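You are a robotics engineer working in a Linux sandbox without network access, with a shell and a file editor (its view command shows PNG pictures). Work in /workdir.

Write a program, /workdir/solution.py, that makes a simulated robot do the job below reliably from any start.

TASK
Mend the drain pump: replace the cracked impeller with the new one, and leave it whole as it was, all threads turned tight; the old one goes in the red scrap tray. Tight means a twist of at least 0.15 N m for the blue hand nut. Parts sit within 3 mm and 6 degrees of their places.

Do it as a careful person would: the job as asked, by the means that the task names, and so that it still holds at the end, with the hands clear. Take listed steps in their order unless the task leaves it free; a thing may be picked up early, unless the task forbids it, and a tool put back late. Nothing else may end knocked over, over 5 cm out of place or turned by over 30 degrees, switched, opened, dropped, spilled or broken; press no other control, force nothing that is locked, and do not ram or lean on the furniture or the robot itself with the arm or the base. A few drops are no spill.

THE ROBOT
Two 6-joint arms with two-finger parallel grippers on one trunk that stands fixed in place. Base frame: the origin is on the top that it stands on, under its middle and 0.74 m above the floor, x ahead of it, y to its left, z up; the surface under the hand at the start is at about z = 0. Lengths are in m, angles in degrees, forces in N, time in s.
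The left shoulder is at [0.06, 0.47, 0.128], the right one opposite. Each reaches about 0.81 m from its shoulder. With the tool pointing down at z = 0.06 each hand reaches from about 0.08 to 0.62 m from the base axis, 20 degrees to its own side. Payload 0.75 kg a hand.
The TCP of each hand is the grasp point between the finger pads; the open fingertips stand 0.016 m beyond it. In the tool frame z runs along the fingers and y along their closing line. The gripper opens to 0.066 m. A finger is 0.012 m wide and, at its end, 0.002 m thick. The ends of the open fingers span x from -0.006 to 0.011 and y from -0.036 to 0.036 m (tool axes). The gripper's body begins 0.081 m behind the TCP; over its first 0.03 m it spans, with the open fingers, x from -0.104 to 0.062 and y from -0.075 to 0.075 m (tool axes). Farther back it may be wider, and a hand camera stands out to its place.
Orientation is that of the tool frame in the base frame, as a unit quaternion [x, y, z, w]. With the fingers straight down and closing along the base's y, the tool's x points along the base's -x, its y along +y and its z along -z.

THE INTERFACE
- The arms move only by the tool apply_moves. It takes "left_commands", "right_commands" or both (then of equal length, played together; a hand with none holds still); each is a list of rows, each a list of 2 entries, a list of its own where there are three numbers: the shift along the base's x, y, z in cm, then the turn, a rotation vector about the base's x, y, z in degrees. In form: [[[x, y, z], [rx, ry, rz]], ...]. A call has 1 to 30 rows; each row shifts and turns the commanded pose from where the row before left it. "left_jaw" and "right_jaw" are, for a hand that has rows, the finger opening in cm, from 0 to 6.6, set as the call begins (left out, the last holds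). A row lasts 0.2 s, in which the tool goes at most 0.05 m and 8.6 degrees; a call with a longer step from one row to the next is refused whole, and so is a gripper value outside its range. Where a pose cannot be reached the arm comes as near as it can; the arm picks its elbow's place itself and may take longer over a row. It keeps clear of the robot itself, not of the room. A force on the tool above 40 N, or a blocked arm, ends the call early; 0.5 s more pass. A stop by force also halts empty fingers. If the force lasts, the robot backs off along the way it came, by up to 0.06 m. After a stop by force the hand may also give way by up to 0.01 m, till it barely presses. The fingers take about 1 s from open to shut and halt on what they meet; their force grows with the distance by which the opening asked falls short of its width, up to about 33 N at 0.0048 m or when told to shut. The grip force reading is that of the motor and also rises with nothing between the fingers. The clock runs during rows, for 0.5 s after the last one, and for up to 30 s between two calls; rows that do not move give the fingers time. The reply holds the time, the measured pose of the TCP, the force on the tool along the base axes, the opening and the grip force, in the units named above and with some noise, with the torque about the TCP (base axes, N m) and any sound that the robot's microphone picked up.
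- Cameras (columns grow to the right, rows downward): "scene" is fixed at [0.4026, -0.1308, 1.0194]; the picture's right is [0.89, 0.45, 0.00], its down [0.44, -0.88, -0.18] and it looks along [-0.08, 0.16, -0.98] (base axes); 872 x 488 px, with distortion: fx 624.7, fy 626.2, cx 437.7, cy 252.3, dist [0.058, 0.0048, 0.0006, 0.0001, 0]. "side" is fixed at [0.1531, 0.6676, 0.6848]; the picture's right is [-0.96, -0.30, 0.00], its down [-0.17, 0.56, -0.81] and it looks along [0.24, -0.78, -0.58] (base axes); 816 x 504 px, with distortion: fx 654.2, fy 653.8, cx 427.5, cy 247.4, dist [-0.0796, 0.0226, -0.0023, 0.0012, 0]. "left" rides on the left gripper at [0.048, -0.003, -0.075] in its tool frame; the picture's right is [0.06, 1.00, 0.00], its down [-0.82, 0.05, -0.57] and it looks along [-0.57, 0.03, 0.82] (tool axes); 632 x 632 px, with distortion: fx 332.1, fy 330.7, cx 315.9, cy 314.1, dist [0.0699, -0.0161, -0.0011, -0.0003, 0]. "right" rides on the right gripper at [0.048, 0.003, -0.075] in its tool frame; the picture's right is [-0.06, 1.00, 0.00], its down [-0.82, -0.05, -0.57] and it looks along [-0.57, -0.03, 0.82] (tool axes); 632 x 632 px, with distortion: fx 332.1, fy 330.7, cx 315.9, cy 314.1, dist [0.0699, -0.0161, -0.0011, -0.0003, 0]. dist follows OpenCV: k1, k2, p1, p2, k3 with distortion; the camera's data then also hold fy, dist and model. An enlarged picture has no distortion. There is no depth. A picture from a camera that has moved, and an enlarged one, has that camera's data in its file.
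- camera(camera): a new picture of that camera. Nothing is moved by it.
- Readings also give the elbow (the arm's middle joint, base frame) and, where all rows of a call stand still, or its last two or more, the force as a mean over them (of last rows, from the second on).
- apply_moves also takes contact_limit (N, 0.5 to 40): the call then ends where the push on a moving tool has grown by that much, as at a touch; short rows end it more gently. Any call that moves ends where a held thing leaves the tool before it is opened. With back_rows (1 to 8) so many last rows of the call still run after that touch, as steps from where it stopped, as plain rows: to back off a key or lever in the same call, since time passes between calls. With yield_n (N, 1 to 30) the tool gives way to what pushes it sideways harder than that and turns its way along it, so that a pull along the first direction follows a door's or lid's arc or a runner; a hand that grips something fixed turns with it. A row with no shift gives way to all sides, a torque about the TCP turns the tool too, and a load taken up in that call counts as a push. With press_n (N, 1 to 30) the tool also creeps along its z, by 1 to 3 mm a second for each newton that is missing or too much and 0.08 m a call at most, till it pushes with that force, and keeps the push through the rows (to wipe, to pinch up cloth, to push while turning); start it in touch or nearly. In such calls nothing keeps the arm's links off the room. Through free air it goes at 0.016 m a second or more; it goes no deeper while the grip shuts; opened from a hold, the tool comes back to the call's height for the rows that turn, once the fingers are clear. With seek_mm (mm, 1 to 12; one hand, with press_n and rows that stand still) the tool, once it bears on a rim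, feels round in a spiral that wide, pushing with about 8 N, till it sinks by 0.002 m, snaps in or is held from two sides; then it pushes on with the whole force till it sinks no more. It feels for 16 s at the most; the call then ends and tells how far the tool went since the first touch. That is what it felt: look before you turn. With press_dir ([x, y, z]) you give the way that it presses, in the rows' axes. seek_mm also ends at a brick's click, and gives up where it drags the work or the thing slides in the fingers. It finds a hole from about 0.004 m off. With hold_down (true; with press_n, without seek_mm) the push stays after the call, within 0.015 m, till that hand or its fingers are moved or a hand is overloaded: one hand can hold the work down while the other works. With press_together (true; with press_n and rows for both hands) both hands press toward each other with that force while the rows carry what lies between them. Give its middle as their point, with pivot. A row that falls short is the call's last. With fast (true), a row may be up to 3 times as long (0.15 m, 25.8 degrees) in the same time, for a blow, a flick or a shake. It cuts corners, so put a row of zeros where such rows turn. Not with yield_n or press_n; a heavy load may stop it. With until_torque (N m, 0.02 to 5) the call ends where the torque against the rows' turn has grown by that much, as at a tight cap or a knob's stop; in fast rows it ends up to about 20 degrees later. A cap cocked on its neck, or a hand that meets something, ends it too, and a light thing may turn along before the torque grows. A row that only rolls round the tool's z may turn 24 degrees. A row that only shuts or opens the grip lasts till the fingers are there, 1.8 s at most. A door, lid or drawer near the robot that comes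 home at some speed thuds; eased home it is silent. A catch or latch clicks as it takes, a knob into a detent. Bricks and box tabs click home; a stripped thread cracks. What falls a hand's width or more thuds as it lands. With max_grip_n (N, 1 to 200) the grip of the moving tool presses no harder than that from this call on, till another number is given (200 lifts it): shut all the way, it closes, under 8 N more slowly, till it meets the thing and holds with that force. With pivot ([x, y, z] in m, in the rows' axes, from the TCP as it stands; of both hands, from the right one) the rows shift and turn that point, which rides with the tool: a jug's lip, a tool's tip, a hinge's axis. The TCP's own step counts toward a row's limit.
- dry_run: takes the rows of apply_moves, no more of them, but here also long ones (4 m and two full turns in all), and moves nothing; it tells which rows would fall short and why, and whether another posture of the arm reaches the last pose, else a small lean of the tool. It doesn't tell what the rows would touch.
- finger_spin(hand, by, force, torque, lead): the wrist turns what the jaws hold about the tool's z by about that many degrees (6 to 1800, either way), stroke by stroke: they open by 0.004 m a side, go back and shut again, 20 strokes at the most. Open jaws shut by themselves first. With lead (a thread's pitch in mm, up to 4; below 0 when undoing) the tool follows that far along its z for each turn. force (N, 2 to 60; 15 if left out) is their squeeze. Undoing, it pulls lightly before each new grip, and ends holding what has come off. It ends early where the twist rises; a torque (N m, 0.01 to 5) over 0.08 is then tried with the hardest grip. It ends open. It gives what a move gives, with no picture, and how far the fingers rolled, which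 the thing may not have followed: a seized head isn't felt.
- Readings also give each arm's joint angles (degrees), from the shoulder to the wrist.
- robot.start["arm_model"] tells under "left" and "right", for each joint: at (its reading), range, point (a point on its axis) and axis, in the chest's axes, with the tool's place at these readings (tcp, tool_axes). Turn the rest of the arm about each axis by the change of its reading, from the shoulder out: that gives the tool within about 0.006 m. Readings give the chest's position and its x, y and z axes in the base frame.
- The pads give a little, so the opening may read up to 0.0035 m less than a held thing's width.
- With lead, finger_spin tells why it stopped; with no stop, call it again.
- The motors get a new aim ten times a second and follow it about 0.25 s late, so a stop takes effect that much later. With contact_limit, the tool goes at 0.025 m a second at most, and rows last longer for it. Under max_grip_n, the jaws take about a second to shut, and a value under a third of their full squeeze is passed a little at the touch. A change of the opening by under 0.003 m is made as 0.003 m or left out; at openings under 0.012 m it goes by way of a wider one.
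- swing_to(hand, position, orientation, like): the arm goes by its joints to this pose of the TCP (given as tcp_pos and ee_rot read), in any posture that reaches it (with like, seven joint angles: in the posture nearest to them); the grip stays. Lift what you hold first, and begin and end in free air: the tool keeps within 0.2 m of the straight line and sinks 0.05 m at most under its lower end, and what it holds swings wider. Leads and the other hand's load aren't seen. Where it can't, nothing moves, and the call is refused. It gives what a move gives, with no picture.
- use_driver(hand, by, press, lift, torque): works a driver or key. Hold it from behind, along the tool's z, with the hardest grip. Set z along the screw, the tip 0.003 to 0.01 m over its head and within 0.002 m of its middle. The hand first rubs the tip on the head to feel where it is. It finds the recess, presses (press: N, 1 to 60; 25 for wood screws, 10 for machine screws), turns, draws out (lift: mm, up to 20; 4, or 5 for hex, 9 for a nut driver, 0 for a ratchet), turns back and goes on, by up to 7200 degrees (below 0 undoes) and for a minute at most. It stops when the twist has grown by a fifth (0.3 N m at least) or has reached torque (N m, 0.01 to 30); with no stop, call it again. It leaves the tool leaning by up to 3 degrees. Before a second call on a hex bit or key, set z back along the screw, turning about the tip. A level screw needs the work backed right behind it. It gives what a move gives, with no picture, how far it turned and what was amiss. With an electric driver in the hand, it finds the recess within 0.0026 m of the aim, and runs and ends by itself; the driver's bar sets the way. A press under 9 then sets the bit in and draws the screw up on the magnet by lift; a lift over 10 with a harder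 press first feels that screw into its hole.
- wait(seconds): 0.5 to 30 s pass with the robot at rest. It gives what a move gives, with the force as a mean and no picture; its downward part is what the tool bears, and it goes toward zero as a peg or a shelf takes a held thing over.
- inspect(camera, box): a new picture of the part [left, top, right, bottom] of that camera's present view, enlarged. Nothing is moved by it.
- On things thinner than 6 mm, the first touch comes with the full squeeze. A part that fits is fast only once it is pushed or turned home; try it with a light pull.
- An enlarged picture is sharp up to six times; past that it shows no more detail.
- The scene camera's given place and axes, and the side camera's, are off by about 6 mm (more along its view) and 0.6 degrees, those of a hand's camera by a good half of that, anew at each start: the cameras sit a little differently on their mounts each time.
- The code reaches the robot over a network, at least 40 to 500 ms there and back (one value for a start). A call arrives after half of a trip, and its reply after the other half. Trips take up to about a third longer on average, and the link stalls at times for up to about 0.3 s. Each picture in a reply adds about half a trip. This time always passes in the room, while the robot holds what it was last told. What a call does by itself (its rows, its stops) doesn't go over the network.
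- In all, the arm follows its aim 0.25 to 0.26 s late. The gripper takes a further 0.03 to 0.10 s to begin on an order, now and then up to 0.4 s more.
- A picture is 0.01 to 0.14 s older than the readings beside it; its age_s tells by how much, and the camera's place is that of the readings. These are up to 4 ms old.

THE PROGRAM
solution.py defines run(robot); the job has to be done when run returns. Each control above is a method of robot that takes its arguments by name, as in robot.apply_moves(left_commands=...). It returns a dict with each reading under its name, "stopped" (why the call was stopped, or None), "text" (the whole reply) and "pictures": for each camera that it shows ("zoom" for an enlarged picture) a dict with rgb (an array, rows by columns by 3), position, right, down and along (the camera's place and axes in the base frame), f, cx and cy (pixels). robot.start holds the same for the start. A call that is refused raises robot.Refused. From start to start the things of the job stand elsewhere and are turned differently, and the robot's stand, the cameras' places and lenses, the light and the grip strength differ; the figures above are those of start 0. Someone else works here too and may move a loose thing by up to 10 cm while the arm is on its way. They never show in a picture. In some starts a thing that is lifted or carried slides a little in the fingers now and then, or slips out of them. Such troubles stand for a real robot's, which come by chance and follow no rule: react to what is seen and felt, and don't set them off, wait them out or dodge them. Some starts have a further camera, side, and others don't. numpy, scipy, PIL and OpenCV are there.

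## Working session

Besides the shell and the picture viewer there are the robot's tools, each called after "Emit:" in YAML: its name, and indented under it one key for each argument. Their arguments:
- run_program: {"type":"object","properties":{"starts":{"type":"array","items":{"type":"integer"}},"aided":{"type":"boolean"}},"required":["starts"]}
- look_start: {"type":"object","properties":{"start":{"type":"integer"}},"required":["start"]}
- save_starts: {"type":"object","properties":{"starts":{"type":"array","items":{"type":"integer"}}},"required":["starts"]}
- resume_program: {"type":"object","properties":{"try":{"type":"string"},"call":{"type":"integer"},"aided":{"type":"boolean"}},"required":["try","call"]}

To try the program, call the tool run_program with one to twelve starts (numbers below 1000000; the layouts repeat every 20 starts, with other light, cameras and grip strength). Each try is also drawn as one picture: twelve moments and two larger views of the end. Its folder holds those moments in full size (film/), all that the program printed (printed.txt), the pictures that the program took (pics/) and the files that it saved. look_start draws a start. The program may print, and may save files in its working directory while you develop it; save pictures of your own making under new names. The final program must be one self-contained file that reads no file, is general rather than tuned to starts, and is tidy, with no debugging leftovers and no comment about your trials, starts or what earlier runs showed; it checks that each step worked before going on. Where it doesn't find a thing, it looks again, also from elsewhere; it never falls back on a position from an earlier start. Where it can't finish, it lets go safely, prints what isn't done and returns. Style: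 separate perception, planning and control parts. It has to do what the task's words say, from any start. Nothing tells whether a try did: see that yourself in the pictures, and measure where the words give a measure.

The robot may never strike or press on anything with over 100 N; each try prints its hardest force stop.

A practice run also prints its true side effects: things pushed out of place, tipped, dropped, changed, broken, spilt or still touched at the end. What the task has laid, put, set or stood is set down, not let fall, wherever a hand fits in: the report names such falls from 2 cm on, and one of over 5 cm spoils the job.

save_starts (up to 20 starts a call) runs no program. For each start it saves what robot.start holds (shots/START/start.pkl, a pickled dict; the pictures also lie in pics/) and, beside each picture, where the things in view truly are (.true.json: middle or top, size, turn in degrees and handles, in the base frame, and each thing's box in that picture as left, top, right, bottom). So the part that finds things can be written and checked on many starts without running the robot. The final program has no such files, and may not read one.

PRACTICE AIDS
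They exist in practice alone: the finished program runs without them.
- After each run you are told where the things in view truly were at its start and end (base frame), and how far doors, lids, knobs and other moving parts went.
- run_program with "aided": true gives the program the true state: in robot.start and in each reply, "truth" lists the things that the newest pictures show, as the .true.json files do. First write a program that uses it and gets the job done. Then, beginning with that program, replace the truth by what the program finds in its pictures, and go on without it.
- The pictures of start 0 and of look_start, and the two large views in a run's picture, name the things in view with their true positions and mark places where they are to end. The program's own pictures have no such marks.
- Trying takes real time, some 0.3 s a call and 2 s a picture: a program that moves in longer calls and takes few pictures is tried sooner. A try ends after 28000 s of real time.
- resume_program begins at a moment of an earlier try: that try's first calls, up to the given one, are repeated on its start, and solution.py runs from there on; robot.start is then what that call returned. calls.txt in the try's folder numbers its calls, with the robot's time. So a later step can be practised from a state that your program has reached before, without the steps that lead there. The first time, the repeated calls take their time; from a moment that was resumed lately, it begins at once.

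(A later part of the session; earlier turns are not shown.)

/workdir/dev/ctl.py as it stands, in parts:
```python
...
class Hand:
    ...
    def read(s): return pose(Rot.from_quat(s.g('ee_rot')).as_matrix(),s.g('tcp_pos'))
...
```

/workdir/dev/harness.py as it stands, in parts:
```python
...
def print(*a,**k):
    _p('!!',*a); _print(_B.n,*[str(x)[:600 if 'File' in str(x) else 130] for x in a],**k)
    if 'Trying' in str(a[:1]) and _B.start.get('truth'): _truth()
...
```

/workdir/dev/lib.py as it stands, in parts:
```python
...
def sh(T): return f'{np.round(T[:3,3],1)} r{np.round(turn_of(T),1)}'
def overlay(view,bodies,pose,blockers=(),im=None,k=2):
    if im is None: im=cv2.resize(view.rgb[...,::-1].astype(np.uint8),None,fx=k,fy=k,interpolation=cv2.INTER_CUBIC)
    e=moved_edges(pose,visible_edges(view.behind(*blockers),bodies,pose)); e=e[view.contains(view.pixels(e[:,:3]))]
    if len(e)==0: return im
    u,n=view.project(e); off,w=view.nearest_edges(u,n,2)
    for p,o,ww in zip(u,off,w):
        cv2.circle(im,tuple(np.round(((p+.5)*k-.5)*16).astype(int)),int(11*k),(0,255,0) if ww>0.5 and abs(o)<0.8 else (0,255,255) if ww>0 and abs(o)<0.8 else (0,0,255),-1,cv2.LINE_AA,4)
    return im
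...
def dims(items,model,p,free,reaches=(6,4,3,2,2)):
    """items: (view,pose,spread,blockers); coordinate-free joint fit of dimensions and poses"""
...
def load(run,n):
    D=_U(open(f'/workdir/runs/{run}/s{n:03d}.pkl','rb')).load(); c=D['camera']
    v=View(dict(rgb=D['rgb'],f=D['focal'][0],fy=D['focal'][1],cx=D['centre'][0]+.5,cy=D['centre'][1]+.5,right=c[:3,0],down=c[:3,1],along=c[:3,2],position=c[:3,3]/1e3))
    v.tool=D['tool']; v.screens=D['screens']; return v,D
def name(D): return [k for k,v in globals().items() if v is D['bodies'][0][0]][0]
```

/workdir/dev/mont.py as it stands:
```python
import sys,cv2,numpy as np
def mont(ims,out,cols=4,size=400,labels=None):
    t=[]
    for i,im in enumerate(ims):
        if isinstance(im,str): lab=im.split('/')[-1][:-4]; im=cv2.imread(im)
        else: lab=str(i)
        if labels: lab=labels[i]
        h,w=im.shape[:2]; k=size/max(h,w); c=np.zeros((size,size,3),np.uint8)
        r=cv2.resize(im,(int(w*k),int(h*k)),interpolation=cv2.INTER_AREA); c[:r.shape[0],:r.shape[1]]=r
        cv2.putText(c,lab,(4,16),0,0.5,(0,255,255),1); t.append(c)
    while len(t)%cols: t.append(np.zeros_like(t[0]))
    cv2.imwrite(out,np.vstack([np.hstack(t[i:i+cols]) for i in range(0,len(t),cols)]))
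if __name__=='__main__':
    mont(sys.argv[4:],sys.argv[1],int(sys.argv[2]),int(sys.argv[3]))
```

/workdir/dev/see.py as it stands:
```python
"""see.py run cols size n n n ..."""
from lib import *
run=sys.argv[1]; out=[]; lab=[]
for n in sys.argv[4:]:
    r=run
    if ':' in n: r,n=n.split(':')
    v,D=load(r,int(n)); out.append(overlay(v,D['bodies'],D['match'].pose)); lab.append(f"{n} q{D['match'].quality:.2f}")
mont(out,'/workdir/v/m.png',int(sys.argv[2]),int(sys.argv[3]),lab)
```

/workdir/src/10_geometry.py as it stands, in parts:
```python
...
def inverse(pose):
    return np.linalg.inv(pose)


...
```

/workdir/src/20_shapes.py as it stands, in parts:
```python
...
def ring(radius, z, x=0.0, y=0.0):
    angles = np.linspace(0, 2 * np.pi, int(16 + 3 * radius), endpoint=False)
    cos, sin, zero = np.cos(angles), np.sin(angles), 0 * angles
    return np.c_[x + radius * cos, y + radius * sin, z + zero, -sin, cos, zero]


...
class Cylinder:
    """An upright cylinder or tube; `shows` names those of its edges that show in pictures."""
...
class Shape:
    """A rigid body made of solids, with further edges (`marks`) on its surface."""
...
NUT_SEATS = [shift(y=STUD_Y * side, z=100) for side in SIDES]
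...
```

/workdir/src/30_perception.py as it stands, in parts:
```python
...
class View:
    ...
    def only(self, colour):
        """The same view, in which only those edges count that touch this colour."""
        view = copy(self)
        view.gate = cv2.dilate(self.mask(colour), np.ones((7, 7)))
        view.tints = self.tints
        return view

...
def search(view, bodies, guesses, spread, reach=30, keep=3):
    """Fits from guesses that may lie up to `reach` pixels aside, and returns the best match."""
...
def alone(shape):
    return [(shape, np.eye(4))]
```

View /workdir/v/m.png

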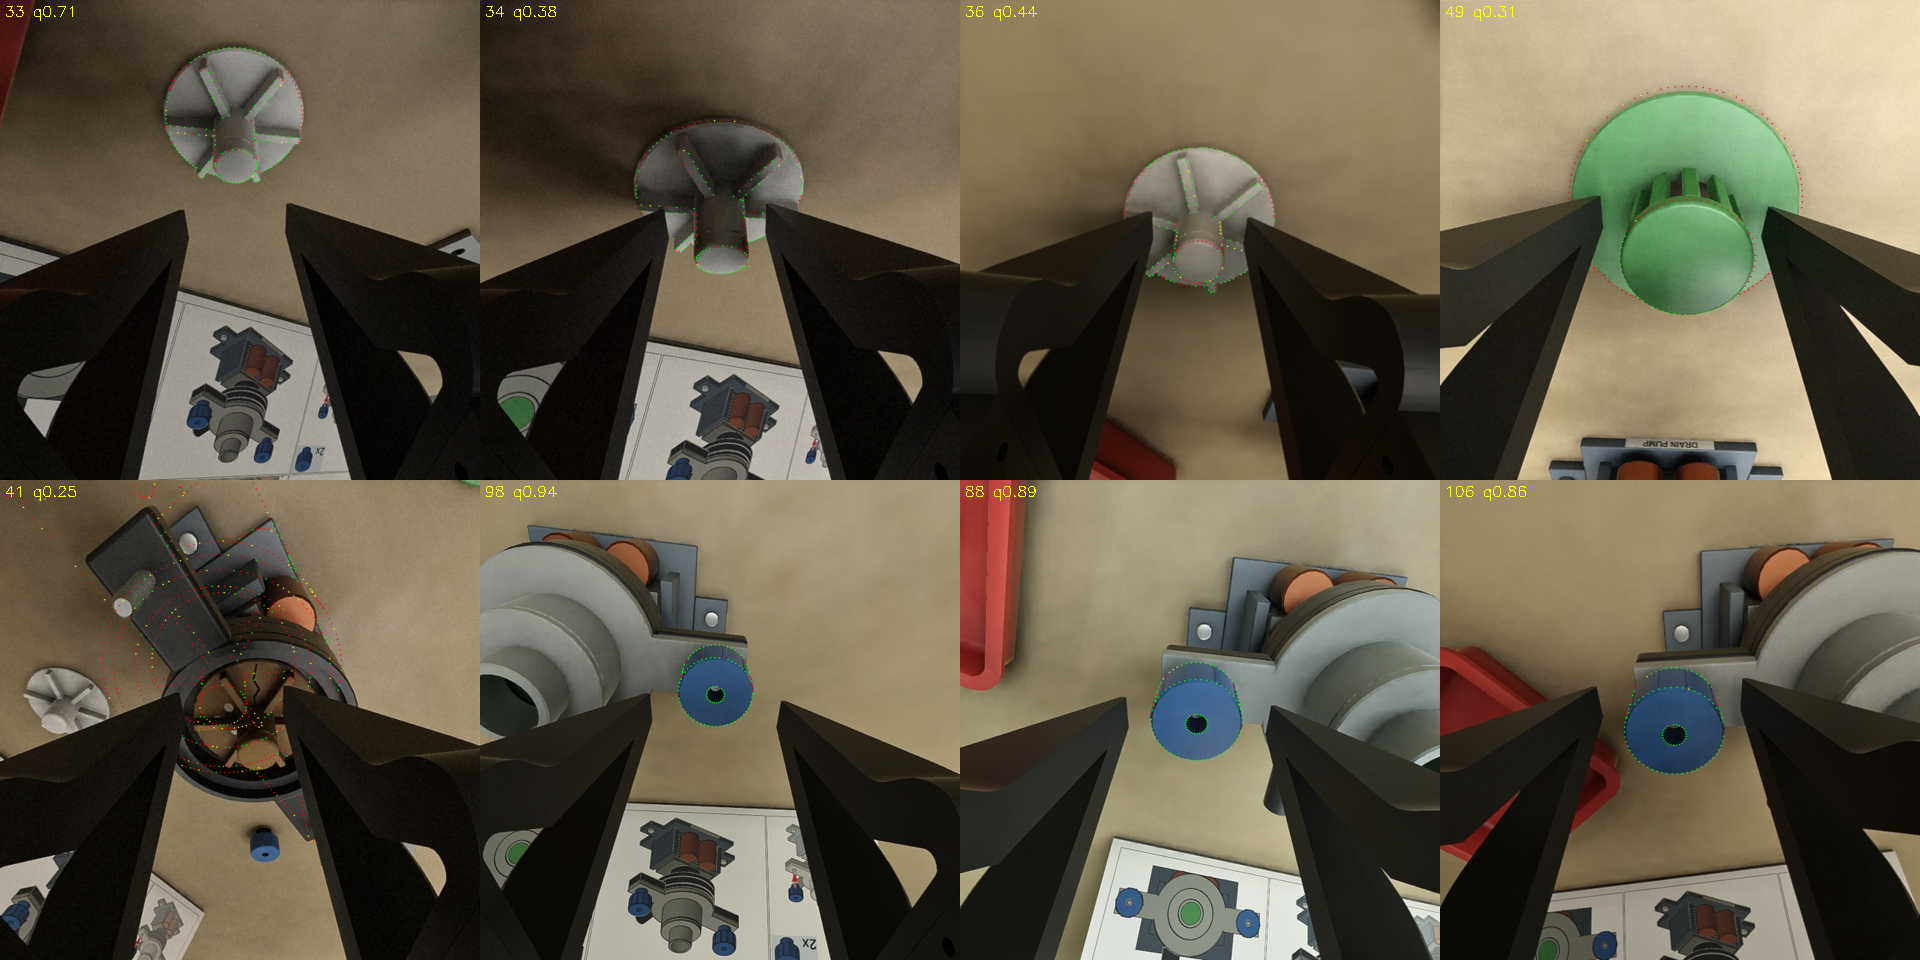

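```bash
cd /workdir/dev; cat > t32.py <<'EOF'
from lib import *; import re
def seated(runs):
  for run in runs:
    L=open(f'/workdir/runs/{run}/log.txt').read().splitlines(); step=0
    for i,l in enumerate(L):
        if '=== step' in l: step=int(l.split()[-1])
        if '> check_seated' in l:
            ns=[int(re.search(r'search#(\d+)',x).group(1)) for x in L[i+1:i+6] if 'search#' in x and x.split()[0]==L[i+1].split()[0]]
            vp,Dp=load(run,ns[0]); v,D=load(run,ns[-1])
            yield run,step,ns[-1],v,D,Dp['guesses'][0]
if __name__=='__main__':
  for run,step,n,v,D,pump in seated([f'025_start{k}' for k in (1,3,4,5,9,10)]):
    print(run[4:],step,n,name(D),f"q={D['match'].quality:.2f}",sh(inverse(pump)@D['match'].pose))
EOF
python3 t32.py
```

```text
start1 6 51 IMPELLER q=0.74 [ 0.5 -0.2 79.3] r[ -0.4   0.3 179.9]
start1 7 80 SIEVE q=0.86 [-0.3 -0.4 88. ] r[-0.1  0.1  0.9]
start1 8 91 COVER q=0.73 [-0.9  0.  93.7] r[-0.  -0.1 -0.1]
start1 9 102 NUT q=0.91 [  1.5  65.6 109. ] r[0.5 0.  0.1]
start1 10 106 NUT q=0.86 [  1.5  65.6 102.5] r[ 0.6 -0.1  0. ]
start1 10 110 NUT q=0.89 [  1.4  65.6 103. ] r[ 0.4  0.3 -0. ]
start1 10 114 NUT q=0.88 [  0.8  66.6 104.4] r[ 0.5 -0.4 -0. ]
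start1 10 118 NUT q=0.84 [  2.1  65.6 104.4] r[ 0.7  0.1 -0. ]
start1 10 122 NUT q=0.88 [  0.4  66.  104.5] r[ 0.5 -0.5 -0. ]
start3 6 43 IMPELLER q=0.85 [-0.1  0.4 78.8] r[   0.4   -1.  -179.8]
start3 7 62 SIEVE q=0.95 [ 0.4 -0.7 87.4] r[0.1 0.1 0.5]
start3 8 73 COVER q=0.81 [-0.5  0.6 93.9] r[ 0.   0.1 -0.6]
start3 9 84 NUT q=0.87 [  1.7  66.1 109.1] r[ 0.3 -0.1 -0.2]
start3 10 88 NUT q=0.89 [  1.6  66.  102.9] r[ 0.1 -0.  -0. ]
start3 10 92 NUT q=0.91 [  1.7  66.  103.6] r[0.2 0.4 0. ]
start3 10 98 NUT q=0.90 [  2.1  66.6 105. ] r[0.1 0.1 0. ]
start3 10 105 NUT q=0.87 [  1.6  66.  103.2] r[ 0.3  0.1 -0. ]
start3 10 110 NUT q=0.90 [  1.6  66.1 103.2] r[ 0.1  0.1 -0. ]
start4 6 45 IMPELLER q=0.41 [-0.1  0.2 78.3] r[ -0.1  -0.2 -59.2]
start4 7 70 SIEVE q=0.91 [-0.1 -0.6 88.8] r[-0.1  0.7 -1.3]
start4 8 81 COVER q=0.79 [ 1.2 -0.2 94.1] r[ 0.  -0.1  0. ]
start4 9 94 NUT q=0.91 [ -1.6  65.9 109.2] r[ 0.   0.1 -0.1]
start4 10 98 NUT q=0.94 [ -1.6  65.8 103.8] r[-0.  -0.1  0. ]
start4 10 104 NUT q=0.93 [ -1.5  65.7 103.8] r[-0.1 -0.3  0. ]
start4 10 110 NUT q=0.92 [ -1.6  65.7 104.4] r[-0.1 -0.2  0. ]
start4 10 116 NUT q=0.95 [ -1.5  65.8 105.6] r[-0.3 -0.4 -0. ]
start4 10 121 NUT q=0.95 [ -1.2  64.6 104.5] r[ 0.  -0.3 -0. ]
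start5 6 47 IMPELLER q=0.83 [-0.2  0.2 79.3] r[ -0.7  -0.1 179.9]
start5 7 60 SIEVE q=0.92 [-0.4 -0.2 87.9] r[-0.   0.7  0.2]
start5 8 75 COVER q=0.81 [-0.6  1.1 93.9] r[-0.1  0.1 -0.1]
start5 9 90 NUT q=0.89 [  1.5  66.1 109.1] r[ 0.3 -0.  -0.1]
start5 10 94 NUT q=0.89 [  1.1  66.1 102.9] r[0.5 0.3 0. ]
start5 10 99 NUT q=0.88 [  1.5  66.1 103.3] r[0.6 0.1 0. ]
start5 10 104 NUT q=0.91 [  1.9  66.5 105.1] r[-0.2  0.1 -0. ]
start5 10 108 NUT q=0.90 [  2.3  66.9 106. ] r[-0.3  0.1  0. ]
start5 10 113 NUT q=0.88 [  2.1  67.  106.3] r[ 0.3  0.2 -0. ]
start9 6 46 IMPELLER q=0.68 [-0.2  0.8 78.4] r[ 0.1 -0.1 -1.9]
start9 7 57 SIEVE q=0.78 [ 0.4  0.1 88. ] r[-0.2 -0.2 -0.2]
start9 8 68 COVER q=0.68 [ 1.   0.  93.7] r[ 0.1 -0.1 -0.1]
start9 9 81 NUT q=0.86 [ -1.5  65.  108.9] r[ 0.2 -0.1 -0. ]
start9 10 86 NUT q=0.85 [ -1.2  65.6 102.7] r[-0.3 -0.1  0. ]
start9 10 92 NUT q=0.85 [ -1.3  65.5 102.8] r[-0.3 -0.1 -0. ]
start9 10 99 NUT q=0.87 [ -1.2  65.  103. ] r[ 0.5 -0.1  0. ]
start9 10 105 NUT q=0.86 [ -1.3  65.8 103.1] r[-0.1 -0.2 -0. ]
start9 10 112 NUT q=0.84 [ -0.8  64.4 102. ] r[ 0.4 -0.1 -0. ]
start9 11 123 NUT q=0.84 [ -1.6 -65.9 108.8] r[-0.7 -0.2  0. ]
start9 12 127 NUT q=0.84 [ -1.6 -66.7 102.8] r[-1.4  1.9 -0. ]
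start9 12 132 NUT q=0.80 [ -1.5 -66.4 102.8] r[-1.   2.1  0. ]
start9 12 138 NUT q=0.86 [ -1.2 -66.3 103.7] r[-0.1 -0.3  0. ]
start9 12 145 NUT q=0.84 [ -1.1 -66.3 103.5] r[-0.5 -0.5  0. ]
start9 12 151 NUT q=0.86 [ -0.9 -66.1 103. ] r[-0.3 -0.3  0. ]
start10 6 44 IMPELLER q=0.83 [ 0.2 -0.4 78.8] r[  0.6  -0.  120.1]
start10 7 91 SIEVE q=0.99 [ 0.3  0.4 87.5] r[-0.1  0.5  0.9]
start10 8 104 COVER q=0.55 [ 2.1 -0.3 94.1] r[ 0.1 -0.   0.8]
start10 9 125 NUT q=0.90 [ -1.8  65.8 109.5] r[-0.   0.1 -0.5]
start10 9 150 NUT q=0.92 [ -1.7  66.2 109.9] r[-0.3  0.2 -0.6]
start10 9 172 NUT q=0.95 [ -1.7  65.9 109.5] r[ 0.   0.1 -1.1]
start10 9 197 NUT q=0.94 [ -1.9  65.5 109.4] r[-0.1 -0.1 -0.3]
start10 10 204 NUT q=0.95 [ -1.8  66.  104.9] r[-0.1 -0.2 -0. ]
start10 10 211 NUT q=0.84 [ -1.9  66.  104.9] r[-1.7  1.5  0. ]
start10 10 218 NUT q=0.88 [ -1.5  65.4 104.1] r[-1.6  1.6  0. ]
start10 10 225 NUT q=0.87 [ -1.6  65.5 103.2] r[-1.4  2.   0. ]
start10 10 232 NUT q=0.85 [ -1.8  65.5 103.8] r[-1.2  2.2 -0. ]
```

```bash
cd /workdir/dev; cat > t33.py <<'EOF'
from lib import *; from t32 import seated
S=list(seated([f'025_start{k}' for k in (1,3,4,5,9,10)]))
import lib
items=[]
for run,step,n,v,D,pump in S:
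    if name(D)=='NUT' and step in(10,12):
        items.append((v.only(is_blue),pump@NUT_SEATS[step==12],(.15,.15,.15,.1,.1,.1),()))
print(len(items))
def model(p): return alone(Shape(Cylinder(p['r0'],0,p['z1'],shows="bottom side"),Cylinder(p['r1'],p['z1'],p['z2'],shows="bottom side"),Cylinder(p['r2'],p['z2'],p['z3'],shows="top"),marks=ring(p['rb'],p['z4'])))
p,poses=dims(items,model,dict(r0=7.5,z1=11,r1=13.8,z2=25,r2=13.8,z3=26,rb=3.3,z4=26),['z1','r1','r2','z3','rb','z4'])
mont([overlay(items[i][0],model(p),poses[i],k=3)[500:1700,400:1600] for i in (0,5,10,12,16,21,26,31)],'/workdir/v/m.png',4,480,['']*8)
EOF
python3 t33.py
```

```text
35
med 0.36 z1=10.55(0.13) r1=13.89(0.02) r2=13.95(0.01) z3=25.60(0.07) rb=3.24(0.01) z4=26.35(0.08)
```

View /workdir/v/m.png

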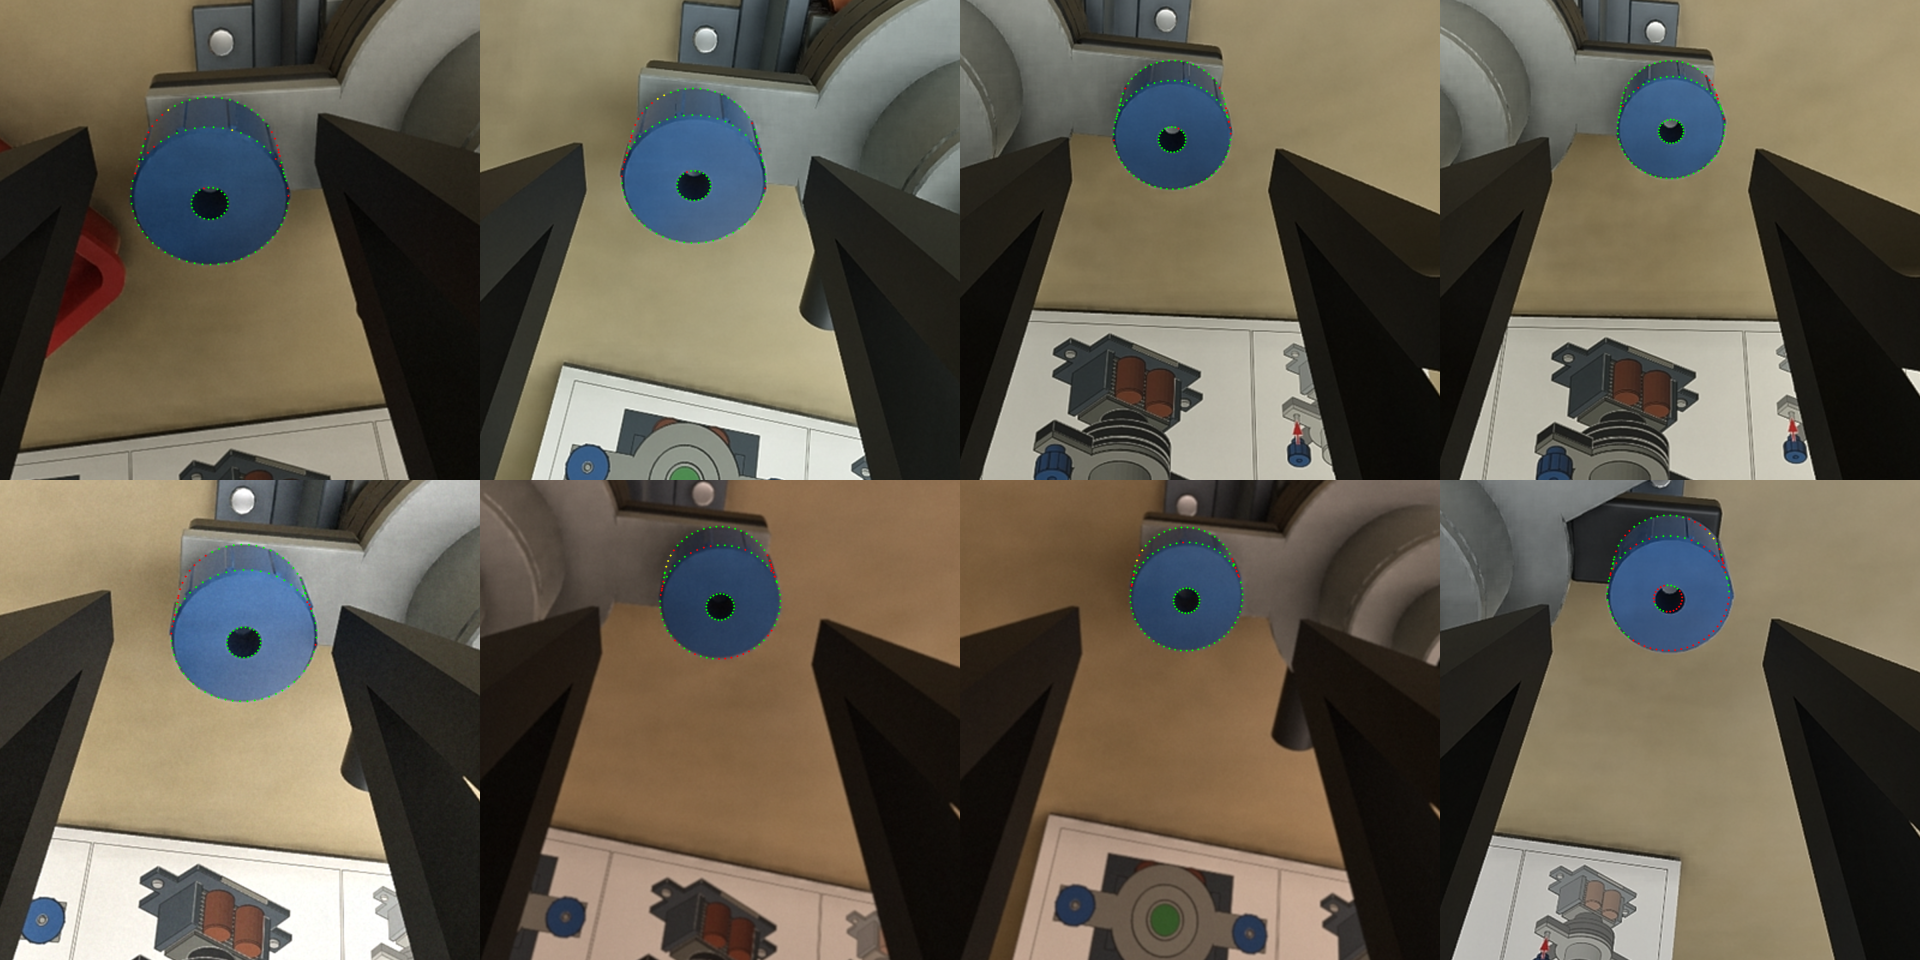

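```bash
cd /workdir; sed -n '/=== step 7/,/=== step 9/p' runs/025_start10/log.txt | grep -v "TRUTH\|PUMP" | cut -c1-175 | awk 'NR<20 || NR>62'
```

```text
 290  480.5 === step 7
 290  480.5 > put_on sieve
 290  480.5   > fetch sieve
 290  480.5     > reach_for sieve
 290  480.5       plan ('left', '[242.5 277.6  24. ] lean[0. 0.] yaw0', '->', '[274.1 111.1 114. ] lean[0. 0.] yaw0')
 292  485.9       travel left [242.5 277.6  69. ] lean[0. 0.] yaw0 miss [-0.7  0.8 -2.8] bias [-0.2 -0.7 -0.1  0.1  0.4  0.1]
 294  487.2       search#45 SIEVE 1 q=0.94 n=183 d [ 0.1 -0.8  0.4] [-0.3 -0.5  0.2] at [242.5 276.8  -1.6]
 296  490.4       settle miss [-0.3 -0.1  0.5] [-0.4 -0.3 -0. ]
 298  491.5       search#46 SIEVE 1 q=0.93 n=137 d [-0.6  0.3  1.2] [-0.5  0.5  0. ] at [241.9 277.1  -0.4]
 300  494.7       settle miss [-0.   0.2  0.9] [-0.1 -0.1  0.1]
 304  499.6     search#47 SIEVE 1 q=0.96 n=135 d [-0.5 -0.  -0.3] [ 0.1  0.7 -0.4] at [ 0.5 -0.  27.4]
 304  499.6   > insert left w=32.9
 306  504.9     travel left [274.3 111.1 130.5] lean[0.8 0.1] yaw-0 miss [ 0.9 -2.   2.5] bias [ 0.  -1.2 -0.5  0.2  0.4  0. ]
 307  504.9     search#48 SIEVE 1 q=0.91 n=135 d [ 0.1 -0.  -0. ] [ 0.1  0.1 -0.4] at [ 0.6 -0.  27.4]
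 307  504.9     corr [-8.3  5.1 -2.5] [-1.2 -2.3 -0. ] 2.0 at [274.8 109.  132.8] lean[1.  0.3] yaw-0 held [ -0.6  -0.  -27.4] r[-0.1  0.9  0.8]
 309  508.2     settle miss [ 0.2 -0.2 -1. ] [ 0.2 -0.1 -0.3]
 310  508.2     search#50 SIEVE 1 q=0.88 n=134 d [-0.1 -0.   0. ] [ 0.1 -0.1 -0.4] at [ 0.5 -0.  27.4]
 310  508.2     corr [-8.1  5.2 -2.2] [-1.2 -2.3 -0. ] 2.1 at [274.7 111.  123.7] lean[1.1 0.3] yaw-1 held [ -0.5  -0.  -27.4] r[-0.1  0.9  1.1]
 311  510.4       step miss [ 0.6 -0.6  2.1] z 121.8 F [0.6 0.  5.6]
 359  563.6     search#78 SIEVE 1 q=0.85 n=148 d [ 0.  -0.4  0.4] [0.  0.1 2.6] at [-5.2 -0.4 25.7]
 359  563.6     corr [-7.8  6.8 -3.8] [-0.2 -2.3  0.6] 1.9 at [278.3 113.3 123.6] lean[-15.5 -13.1] yaw44 held [  5.2  -0.4 -25.7] r[  7.5 -20.1 -46. ]
 360  565.7     settle miss [-0.1  0.2  0.3] [-0.1  0.3 -0.1]
 361  565.7     search#80 SIEVE 1 q=0.89 n=150 d [ 0.1 -0.6 -0.3] [0.1 0.1 3.7] at [-5.  -0.6 25.4]
 361  565.7     corr [-7.9  6.9 -3.6] [ 0.  -2.3  0.6] 1.9 at [276.9 114.5 123.3] lean[-15. -14.] yaw47 held [  5.   -0.6 -25.4] r[  7.7 -20.  -49.8]
 362  567.7       step miss [ 0.9 -0.5  1.6] z 120.9 F [ 5.4 -4.4 -0.1]
 363  568.9       step miss [ 0.1 -1.2  4.2] z 119.5 F [-0.1  2.1  7.8]
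 364  570.0       step miss [-0.2 -1.7  6.8] z 118.1 F [ 0.   2.  13.8]
 365  570.0     search#82 SIEVE 1 q=0.93 n=147 d [-2.5 -0.3 -0.6] [ 0.1 -6.7  1.1] at [-7.5 -0.3 24.8]
 365  570.0     corr [-8.   7.3 -3.2] [-0.2 -2.5  0.8] 2.1 at [276.6 113.1 118.5] lean[-13.7 -15.6] yaw50 held [  7.5  -0.3 -24.8] r[ 11.8 -25.8 -50.7]
 368  573.5     search#84 SIEVE 1 q=0.92 n=148 d [ 0.5 -0.3 -0.7] [ 0.  -0.9  1.8] at [-7.  -0.3 24.1]
 368  573.5     corr [-7.9  7.3 -3.9] [ 0.4 -2.3  0.8] 1.9 at [278.2 115.  122.7] lean[-16.8 -20. ] yaw52 held [  7.   -0.3 -24.1] r[ 12.4 -26.6 -52.5]
 370  576.7     settle miss [ 0.4 -0.  -1.1] [-0.  -0.1  0.2]
 371  576.7     search#86 SIEVE 1 q=0.92 n=146 d [-0.  -0.3  0.2] [0.  0.2 1.6] at [-7.  -0.3 24.4]
 371  576.7     corr [-7.9  7.5 -3.6] [ 0.6 -2.5  0.9] 1.9 at [277.7 115.6 120.7] lean[-16.4 -21.3] yaw54 held [  7.   -0.3 -24.4] r[ 12.8 -26.3 -54.4]
 372  578.8       step miss [-0.1 -0.   1.2] z 117.9 F [ 5.5 -5.3 -0.6]
 373  580.0       step miss [-0.2 -0.2  1.6] z 114.3 F [ 1.  -0.9  7.6]
 374  581.1       step miss [-0.1 -0.9  5.5] z 114.2 F [ 0.2  2.1 11.5]
 375  581.1     search#88 SIEVE 1 q=0.84 n=147 d [-0.6 -0.1  0.6] [-0.1 -1.2 -1. ] at [-7.6 -0.1 25. ]
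 375  581.1     corr [-8.1  8.2 -4. ] [ 0.  -2.3  1. ] 2.1 at [276.9 115.2 113.8] lean[-15.9 -22.8] yaw56 held [  7.6  -0.1 -25. ] r[ 14.4 -26.8 -53.5]
 375  581.1   > let_go left w=32.9
 378  585.7   > check_seated left w=48.8 sieve
 379  585.7     corr [-8.   7.8 -4.2] [ 0.1 -2.4  1. ] 2.0 at [274.9 115.3 133.4] lean[-16.3 -22.9] yaw56 
 379  585.7     search#91 SIEVE 1 q=0.99 n=158 d [ 0.6  0.8 -0.8] [-0.7  0.   0. ] at [274.4 111.5  87.5]
 379  585.7 === step 8
 379  585.7 > put_on cover
 379  585.7   > fetch cover
 379  585.7     > reach_for cover
 379  585.7       plan ('left', '[121.6  40.   55.6] lean[0. 0.] yaw0', '->', '[274.1 111.1 149. ] lean[0. 0.] yaw-0')
 381  591.7       travel left [121.6  40.  100.6] lean[0. 0.] yaw0 miss [-0.5 -1.7  1.5] bias [ 0.1 -1.2 -0.4 -0.   0.3 -0.2]
 383  593.3       search#92 COVER 1 q=0.78 n=542 d [-0.1  4.8 -1.7] [ 2.  -0.7  1. ] at [121.5  44.8  -1.1]
 384  595.8       settle miss [-1.1 -0.8  0.3] [-0.2 -0.3 -0.3]
 386  597.0       search#93 COVER 1 q=0.56 n=383 d [-0.1 -2.  -0.1] [ -0.2  -2.7 148.9] at [121.4  42.8  -1.3]
 388  601.4       settle miss [ 0.4  0.5 -0.5] [-0.1  0.3 -0.2]
 392  606.3     search#94 COVER 1 q=0.34 n=439 d [-0.3 -0.2 -0.7] [-0.2  0.1  0.2] at [ 0.2 -0.2 55.1]
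 392  606.3   > insert left w=27.1
 394  611.5     travel left [274.6 111.1 183.2] lean[ 0.1 -0. ] yaw-1 miss [0.7 0.1 0.2] bias [-0.2 -1.1 -0.7  0.2  0.7  0. ]
 395  611.5     search#95 COVER 1 q=0.38 n=440 d [-0.3  0.  -0.8] [-0.3  0.   1. ] at [ 0.2  0.  55. ]
 395  611.5     corr [-8.1  4.7 -2.2] [-1.1 -2.5  0. ] 1.8 at [275.1 108.2 185.4] lean[ 0.2 -1.1] yaw-1 held [ -0.5   0.  -55.9] r[0.  0.1 0.8]
 401  619.5     settle miss [ 0.  -0.4 -0. ] [-0.2  0.   0.2]
 402  619.5     search#97 COVER 1 q=0.37 n=441 d [ 0.3  0.  -1.1] [-0.3  0.5  0.3] at [ 0.8  0.  54.8]
 402  619.5     corr [-8.2  4.6 -2.4] [-1.1 -2.5  0. ] 1.8 at [274.5 110.6 177. ] lean[ 0.1 -0.2] yaw-0 held [ -0.5   0.  -55.9] r[0.  0.1 0.8]
 404  622.8     settle miss [-0.3  0.2 -1.2] [0.3 0.1 0.2]
 405  622.8     search#99 COVER 1 q=0.38 n=439 d [ 0.2 -0.1 -1.1] [-0.2  0.3 -0.5] at [ 0.6 -0.1 54.8]
 405  622.8     corr [-8.1  4.5 -2.2] [-1.1 -2.5 -0. ] 1.8 at [274.3 111.2 176.2] lean[-0.1  0.3] yaw-0 held [ -0.5   0.  -55.9] r[0.  0.1 0.8]
 406  625.0       step miss [ 0.5 -0.6  1.4] z 173.6 F [ 4.8 -7.2  1.1]
 407  626.2       step miss [0.3 0.4 1.5] z 169.7 F [ 1.3 -0.8  1.7]
 408  627.4       step miss [ 0.4 -0.7  0.8] z 165.0 F [ 0.3 -0.4  3. ]
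 409  628.6       step miss [ 0.6 -0.2  2.2] z 162.4 F [ 0.5 -0.7  2.7]
 410  630.0       step miss [ 0.9 -0.4 -0.1] z 156.1 F [-0.2  0.7  0.9]
 411  631.1       step miss [ 0.8 -0.7  1.4] z 153.6 F [ 0.7 -0.1  1.8]
 412  632.3       step miss [ 0.7 -0.4  2.9] z 151.1 F [ 0.6 -1.3  1.5]
 413  633.5       step miss [ 0.8 -0.9  4.6] z 148.8 F [ 1.2 -2.2 15.1]
 414  634.6       step miss [ 0.8 -0.9  6.8] z 148.7 F [ 0.4 -1.  16.2]
 415  634.6     search#101 COVER 1 q=0.48 n=438 d [ 0.3 -0.  -1.5] [-0.1  0.6 -0.3] at [ 0.8 -0.  54.4]
 415  634.6     corr [-8.   5.  -2.2] [-1.1 -2.4  0. ] 2.0 at [275.5 110.7 148.7] lean[ 0.4 -0.8] yaw-1 held [ -0.8  -0.  -54.4] r[0.1 0.6 1. ]
 415  634.6   > let_go left w=26.9
 418  639.3   > check_seated left w=43.0 cover
 419  639.3     corr [-8.1  5.  -2. ] [-1.1 -2.5  0. ] 1.9 at [275.6 111.6 169.8] lean[ 0.5 -0.9] yaw-1 
 419  639.3     search#104 COVER 1 q=0.55 n=435 d [ 1.   0.8 -0.1] [ 0.7 -0.2  0.6] at [276.2 110.9  94.1]
 419  639.3 === step 9
```

```bash
cd /workdir; sed -n '/=== step 7/,/=== step 9/p' runs/025_start10/log.txt | grep -v "TRUTH\|PUMP" | cut -c1-175 | awk 'NR>=20 && NR<=44'; python3 dev/see.py 025_start10 4 480 92 93 97 104 50 52 58 64
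```

```text
 312  511.5       step miss [ 0.2 -1.   4.2] z 119.9 F [ 0.6 -0.1 10.8]
 313  512.7       step miss [-0.1 -0.7  7.6] z 119.3 F [ 0.1 -0.9 16.4]
 314  512.7     search#52 SIEVE 1 q=0.91 n=147 d [-1.3 -0.2 -0.5] [ 0.4 -4.7  3.5] at [-0.7 -0.2 26.9]
 314  512.7     corr [-8.1  5.3 -2. ] [-1.2 -2.3  0. ] 2.1 at [274.2 110.5 119.5] lean[ 1.  -0.7] yaw-1 held [  0.7  -0.2 -26.9] r[-0.5 -3.8 -2.4]
 317  516.4     search#54 SIEVE 1 q=0.92 n=147 d [-0.  -0.2  0. ] [ 0.3 -0.   4. ] at [-0.8 -0.2 27. ]
 317  516.4     corr [-8.   5.7 -2.9] [-1.  -2.5  0. ] 2.0 at [274.7 111.7 123.2] lean[-3.4  0.3] yaw3 held [  0.8  -0.2 -27. ] r[-0.4 -3.9 -6.3]
 321  522.3     settle miss [-0.4  0.2  0.2] [ 0.   0.1 -0. ]
 322  522.3     search#56 SIEVE 1 q=0.93 n=148 d [ 0.  -0.2  0. ] [0.3 0.  3.8] at [-0.8 -0.2 27. ]
 322  522.3     corr [-8.   5.4 -2.8] [-1.1 -2.5  0.1] 1.9 at [274.8 111.  124.3] lean[-3.9  0.2] yaw6 held [  0.8  -0.2 -27. ] r[ -0.2  -3.8 -10.1]
 323  524.4       step miss [ 0.2 -1.5  1.4] z 121.7 F [ 0.5 -2.2  5. ]
 324  525.6       step miss [ 0.6 -2.6  4.9] z 121.2 F [ 0.  -0.9 15.2]
 325  526.7       step miss [ 0.7 -2.8  8.7] z 121.0 F [-1.2 -0.2 18.3]
 326  526.7     search#58 SIEVE 1 q=0.93 n=147 d [-0.  -0.3 -0. ] [0.4 0.  4.2] at [-0.8 -0.3 27. ]
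 326  526.7     corr [-8.   5.6 -2.7] [-1.  -2.5  0.1] 1.9 at [275.9 108.6 121.1] lean[-3.5 -1. ] yaw10 held [  0.8  -0.3 -27. ] r[ -0.2  -3.8 -14.3]
 329  530.1     search#60 SIEVE 1 q=0.94 n=146 d [ 0.1 -0.2 -0.1] [0.2 0.1 4.5] at [-0.7 -0.2 26.9]
 329  530.1     corr [-8.1  5.4 -2.6] [-1.  -2.5  0.1] 2.0 at [275.8 110.4 125. ] lean[-3.4 -0.6] yaw14 held [  0.7  -0.2 -26.9] r[  0.1  -3.7 -18.8]
 332  534.5     settle miss [ 0.1 -0.2 -0.1] [-0.2 -0.1  0.3]
 333  534.5     search#62 SIEVE 1 q=0.92 n=146 d [-0.  -0.2 -0. ] [ 0.3 -0.1  3.8] at [-0.7 -0.2 26.8]
 333  534.5     corr [-8.1  5.6 -2.5] [-1.  -2.5  0.1] 1.9 at [275.2 111.4 123.9] lean[-3.5 -0.9] yaw19 held [  0.7  -0.2 -26.8] r[  0.2  -3.7 -22.6]
 334  536.6       step miss [-0.4 -0.4  1.4] z 121.3 F [0.  0.8 4.5]
 335  537.8       step miss [-0.6 -0.7  3.7] z 119.6 F [-1.6 -0.2  6.8]
 336  539.0       step miss [-0.7 -0.9  7. ] z 118.9 F [-1.   0.7 17.9]
 337  539.0     search#64 SIEVE 1 q=0.95 n=152 d [-1.7 -0.   0.2] [ 0.1 -5.   1.6] at [-2.4 -0.  27.1]
 337  539.0     corr [-8.2  5.9 -2.2] [-1.  -2.5  0.1] 2.0 at [274.3 110.9 119.2] lean[-3.5 -1.3] yaw23 held [  2.4  -0.  -27.1] r[  1.5  -8.6 -24.1]
 340  542.1     search#66 SIEVE 1 q=0.92 n=151 d [ 0.7 -0.1 -1. ] [ 0.  -0.5  1.3] at [-1.7 -0.1 26. ]
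```

View /workdir/v/m.png

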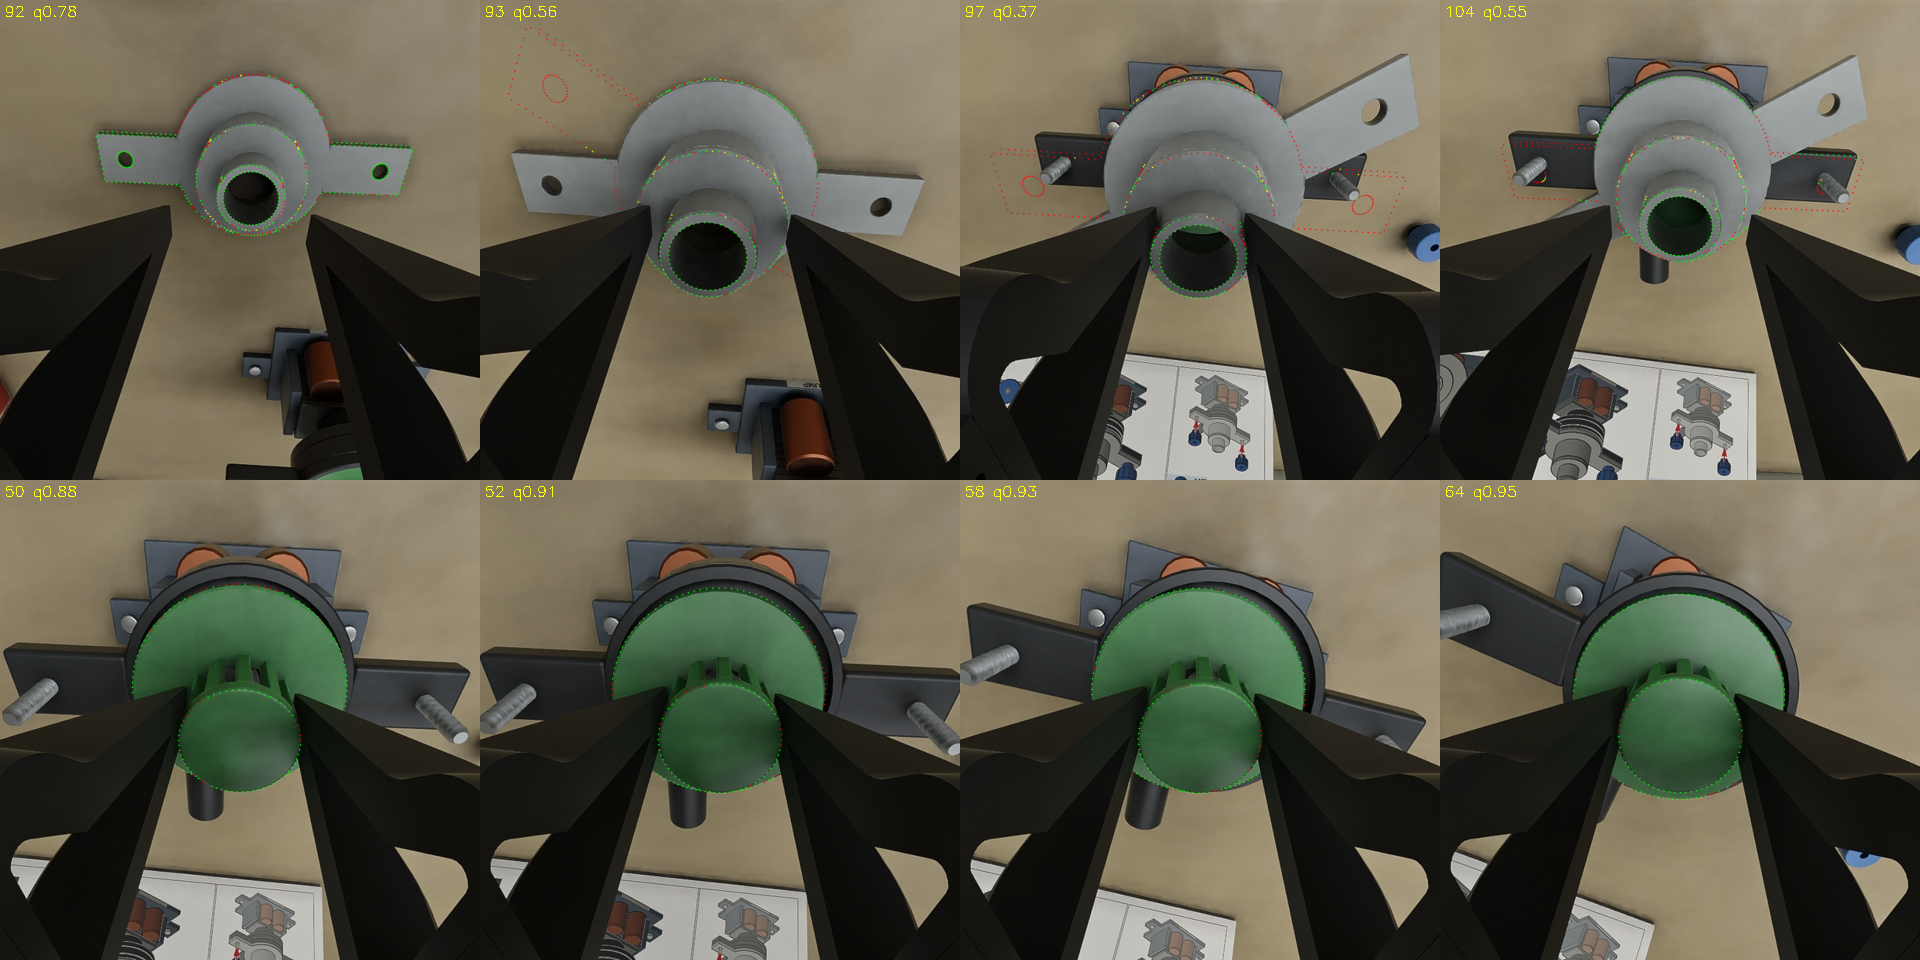

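```bash
cd /workdir; cat > dev/ins.py <<'EOF'
import sys,re,glob
for f in sorted(glob.glob(f'/workdir/runs/{sys.argv[1]}_start*/log.txt')):
    L=open(f).read().splitlines(); part=None; out=[]; cur=None
    for i,l in enumerate(L):
        m=re.search(r'> put_on (.*)',l)
        if m: part=m.group(1)
        if '> insert' in l: cur=[part[-4:],int(l.split()[0]),[]]; prev=False
        elif cur:
            st='step miss' in l
            if st and not prev: cur[2].append([])
            if st: cur[2][-1].append([float(x) for x in re.search(r'\[(.*?)\]',l).group(1).split()])
            prev=st
            if '> let_go' in l or '!!' in l:
                out.append(f"{cur[0]}({int(l.split()[0])-cur[1]}c):"+' '.join(f"{len(t)}[{t[0][0]:.1f},{t[0][1]:.1f}]" for t in cur[2])); cur=None
    if out: print(f.split('/')[-2],' | '.join(out))
EOF
python3 dev/ins.py 025; grep -h -i "SOUND\|STOP" runs/025*/log.txt | cut -c12-150 | sed 's/row [0-9]*//' | sed 's/^ *//' | sort | uniq -c; grep -B12 "was refused (row" runs/025_start10/log.txt | cut -c1-200
```

```text
025_start1 ller(21c):7[-0.1,-0.4] | ieve(57c):3[0.9,-1.1] 2[0.6,0.1] 4[-0.3,-0.4] | over(17c):9[-1.0,-0.1] |  nut(13c):5[-0.4,0.0]
025_start10 ller(14c):7[-0.7,-0.8] | ieve(71c):3[0.6,-0.6] 3[0.2,-1.5] 3[-0.4,-0.4] 2[0.3,-1.5] 2[0.5,-0.2] 3[0.9,0.3] 3[0.9,-0.5] 3[-0.1,-0.0] | over(23c):9[0.5,-0.6] |  nut(19c):5[-0.7,0.1] |  nut(21c):2[-0.2,-0.2] 5[-0.5,-0.7] |  nut(33c):4[-1.2,0.2] |  nut(25c):2[-1.0,0.5] 5[-1.3,-0.6]
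025_start3 ller(14c):7[-0.9,-0.9] | ieve(34c):3[0.3,-0.7] 4[-0.1,-0.2] | over(16c):9[0.0,-0.6] |  nut(16c):5[0.3,-0.5]
025_start4 ller(23c):8[0.0,0.8] | ieve(37c):3[0.4,0.3] 3[1.1,-0.7] 3[0.0,-0.1] | over(15c):8[0.1,-0.9] |  nut(22c):4[-0.5,-0.0]
025_start5 ller(17c):8[-1.0,0.4] | ieve(11c):4[0.0,0.2] | over(31c):9[0.2,1.0] |  nut(21c):5[-1.2,-0.2]
025_start9 ller(23c):8[0.8,0.7] | ieve(14c):4[-0.2,0.3] | over(15c):9[0.2,-0.5] |  nut(23c):5[-1.4,-0.1] |  nut(14c):5[-0.2,-0.4]
     30 STOP stopped in  (left hand): the torque grew by the amount asked; the commanded pose is now the measured one
      5 STOP stopped in  (right hand): the torque grew by the amount asked; the commanded pose is now the measured one
 239  406.5     search#31 IMPELLER 1 q=0.69 n=130 d [0.1 0.3 0.9] [-0.1  2.   1.8] at [ 5.1  0.3 26.3]
 241  409.8       step miss [-0.   0.1  0.1] z 32.5 F [0.3 0.1 7.4]
 242  410.9       step miss [1.3 1.3 3.1] z 31.5 F [-2.3 -0.3 16.8]
 243  412.1       step miss [2.8 2.5 7.2] z 31.6 F [-3.9 -2.2 22.4]
 243  412.1     > let_go right w=14.0
 247  416.1     search#32 IMPELLER 1 q=0.76 n=214 d [-1.2 -5.6  1.4] [-0.3  0.1 -1. ] at [ 278.9 -230.4    6.7]
 247  416.1 === step 6
 247  416.1 > put_on new impeller
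 247  416.1   > fetch new impeller
 247  416.1     > reach_for new impeller
 247  416.1       plan ('left', '[384. 114.  27.] lean[0. 0.] yaw-135', '->', '[274.1 111.1 105. ] lean[0. 0.] yaw-15')
 249  421.7       travel right [ 290.  -470.2  300. ] lean[0. 0.] yaw0 miss [ 1.8 -0.9 -2.8] bias [-0.1 -0.3 -0.7 -0.2  0.4  0.1]
 250  421.7 !! Trying again: a move was refused (row 24 steps farther than a row can; nothing moved).
```

```bash
cd /workdir; cat > dev/qs.py <<'EOF'
import sys,re,glob,collections,numpy as np
Q=collections.defaultdict(list)
for f in sorted(glob.glob(f'/workdir/runs/{sys.argv[1]}_start*/log.txt')):
    step=0; ctx=''
    for l in open(f):
        if '=== step' in l: step=int(l.split()[-1])
        m=re.search(r'> (\w+)',l)
        if m: ctx=m.group(1)
        m=re.search(r'search#(\d+) (\w+) (\d) q=([\d.]+) n=(\d+).*at \[(.*)\]',l)
        if m and step>0:
            at=[float(x) for x in m.group(6).split()]; nm=m.group(2)
            if nm=='IMPELLER': nm+='_old' if step==5 else '_new'
            kind='held' if np.hypot(*at[:2])<20 else 'pump' if at[2]>60 else 'table'
            Q[nm,kind].append((float(m.group(4)),f.split('/')[-2][9:]+':'+m.group(1)))
for k,v in sorted(Q.items()):
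    v.sort(); q=[x[0] for x in v]; print(*k,len(v),np.percentile(q,[10,50,90]).round(2),' '.join(f'{a:.2f}@{b}' for a,b in v[:7]))
EOF
python3 dev/qs.py 025
```

```text
COVER held 43 [0.48 0.72 0.84] 0.34@10:94 0.37@10:97 0.38@10:95 0.38@10:99 0.48@10:101 0.49@1:83 0.54@4:73
COVER pump 6 [0.62 0.76 0.81] 0.55@10:104 0.68@9:68 0.73@1:91 0.79@4:81 0.81@3:73 0.81@5:75
COVER table 20 [0.62 0.76 0.8 ] 0.56@10:93 0.61@1:82 0.62@4:72 0.71@9:59 0.72@9:21 0.72@9:58 0.75@1:23
IMPELLER_new held 27 [0.29 0.6  0.72] 0.09@4:42 0.26@4:38 0.28@4:40 0.29@4:36 0.29@9:43 0.41@1:48 0.41@9:39
IMPELLER_new pump 6 [0.55 0.78 0.84] 0.41@4:45 0.68@9:46 0.74@1:51 0.83@10:44 0.83@5:47 0.85@3:43
IMPELLER_new table 36 [0.42 0.71 0.9 ] 0.38@0:34 0.39@0:37 0.39@0:43 0.39@0:46 0.44@1:36 0.45@1:38 0.47@0:40
IMPELLER_old held 14 [0.56 0.7  0.77] 0.35@1:33 0.53@1:32 0.63@0:30 0.66@4:29 0.68@5:34 0.68@9:31 0.69@10:31
IMPELLER_old table 7 [0.77 0.8  0.84] 0.76@10:32 0.78@0:31 0.78@9:32 0.80@5:35 0.83@1:34 0.83@4:31 0.85@3:31
NUT held 86 [0.67 0.77 0.84] 0.56@1:11 0.56@1:16 0.57@4:15 0.59@7:28 0.62@4:9 0.62@7:23 0.64@9:14
NUT pump 45 [0.84 0.88 0.94] 0.80@9:132 0.84@10:211 0.84@1:118 0.84@9:112 0.84@9:123 0.84@9:127 0.84@9:145
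NUT table 30 [0.73 0.82 0.89] 0.68@3:11 0.71@7:25 0.72@5:11 0.73@9:114 0.74@0:11 0.74@10:16 0.75@4:11
PUMP table 457 [0.59 0.79 0.96] 0.21@9:27 0.25@7:41 0.25@7:45 0.26@10:27 0.26@7:47 0.26@7:49 0.27@7:44
SIEVE held 78 [0.8  0.9  0.93] 0.70@9:54 0.77@1:57 0.78@1:77 0.78@4:67 0.79@1:59 0.79@3:59 0.79@4:61
SIEVE pump 6 [0.82 0.92 0.97] 0.78@9:57 0.86@1:80 0.91@4:70 0.92@5:60 0.95@3:62 0.99@10:91
SIEVE table 22 [0.79 0.92 0.96] 0.31@5:49 0.52@9:48 0.79@3:45 0.82@5:51 0.84@1:28 0.84@1:52 0.88@1:53
```

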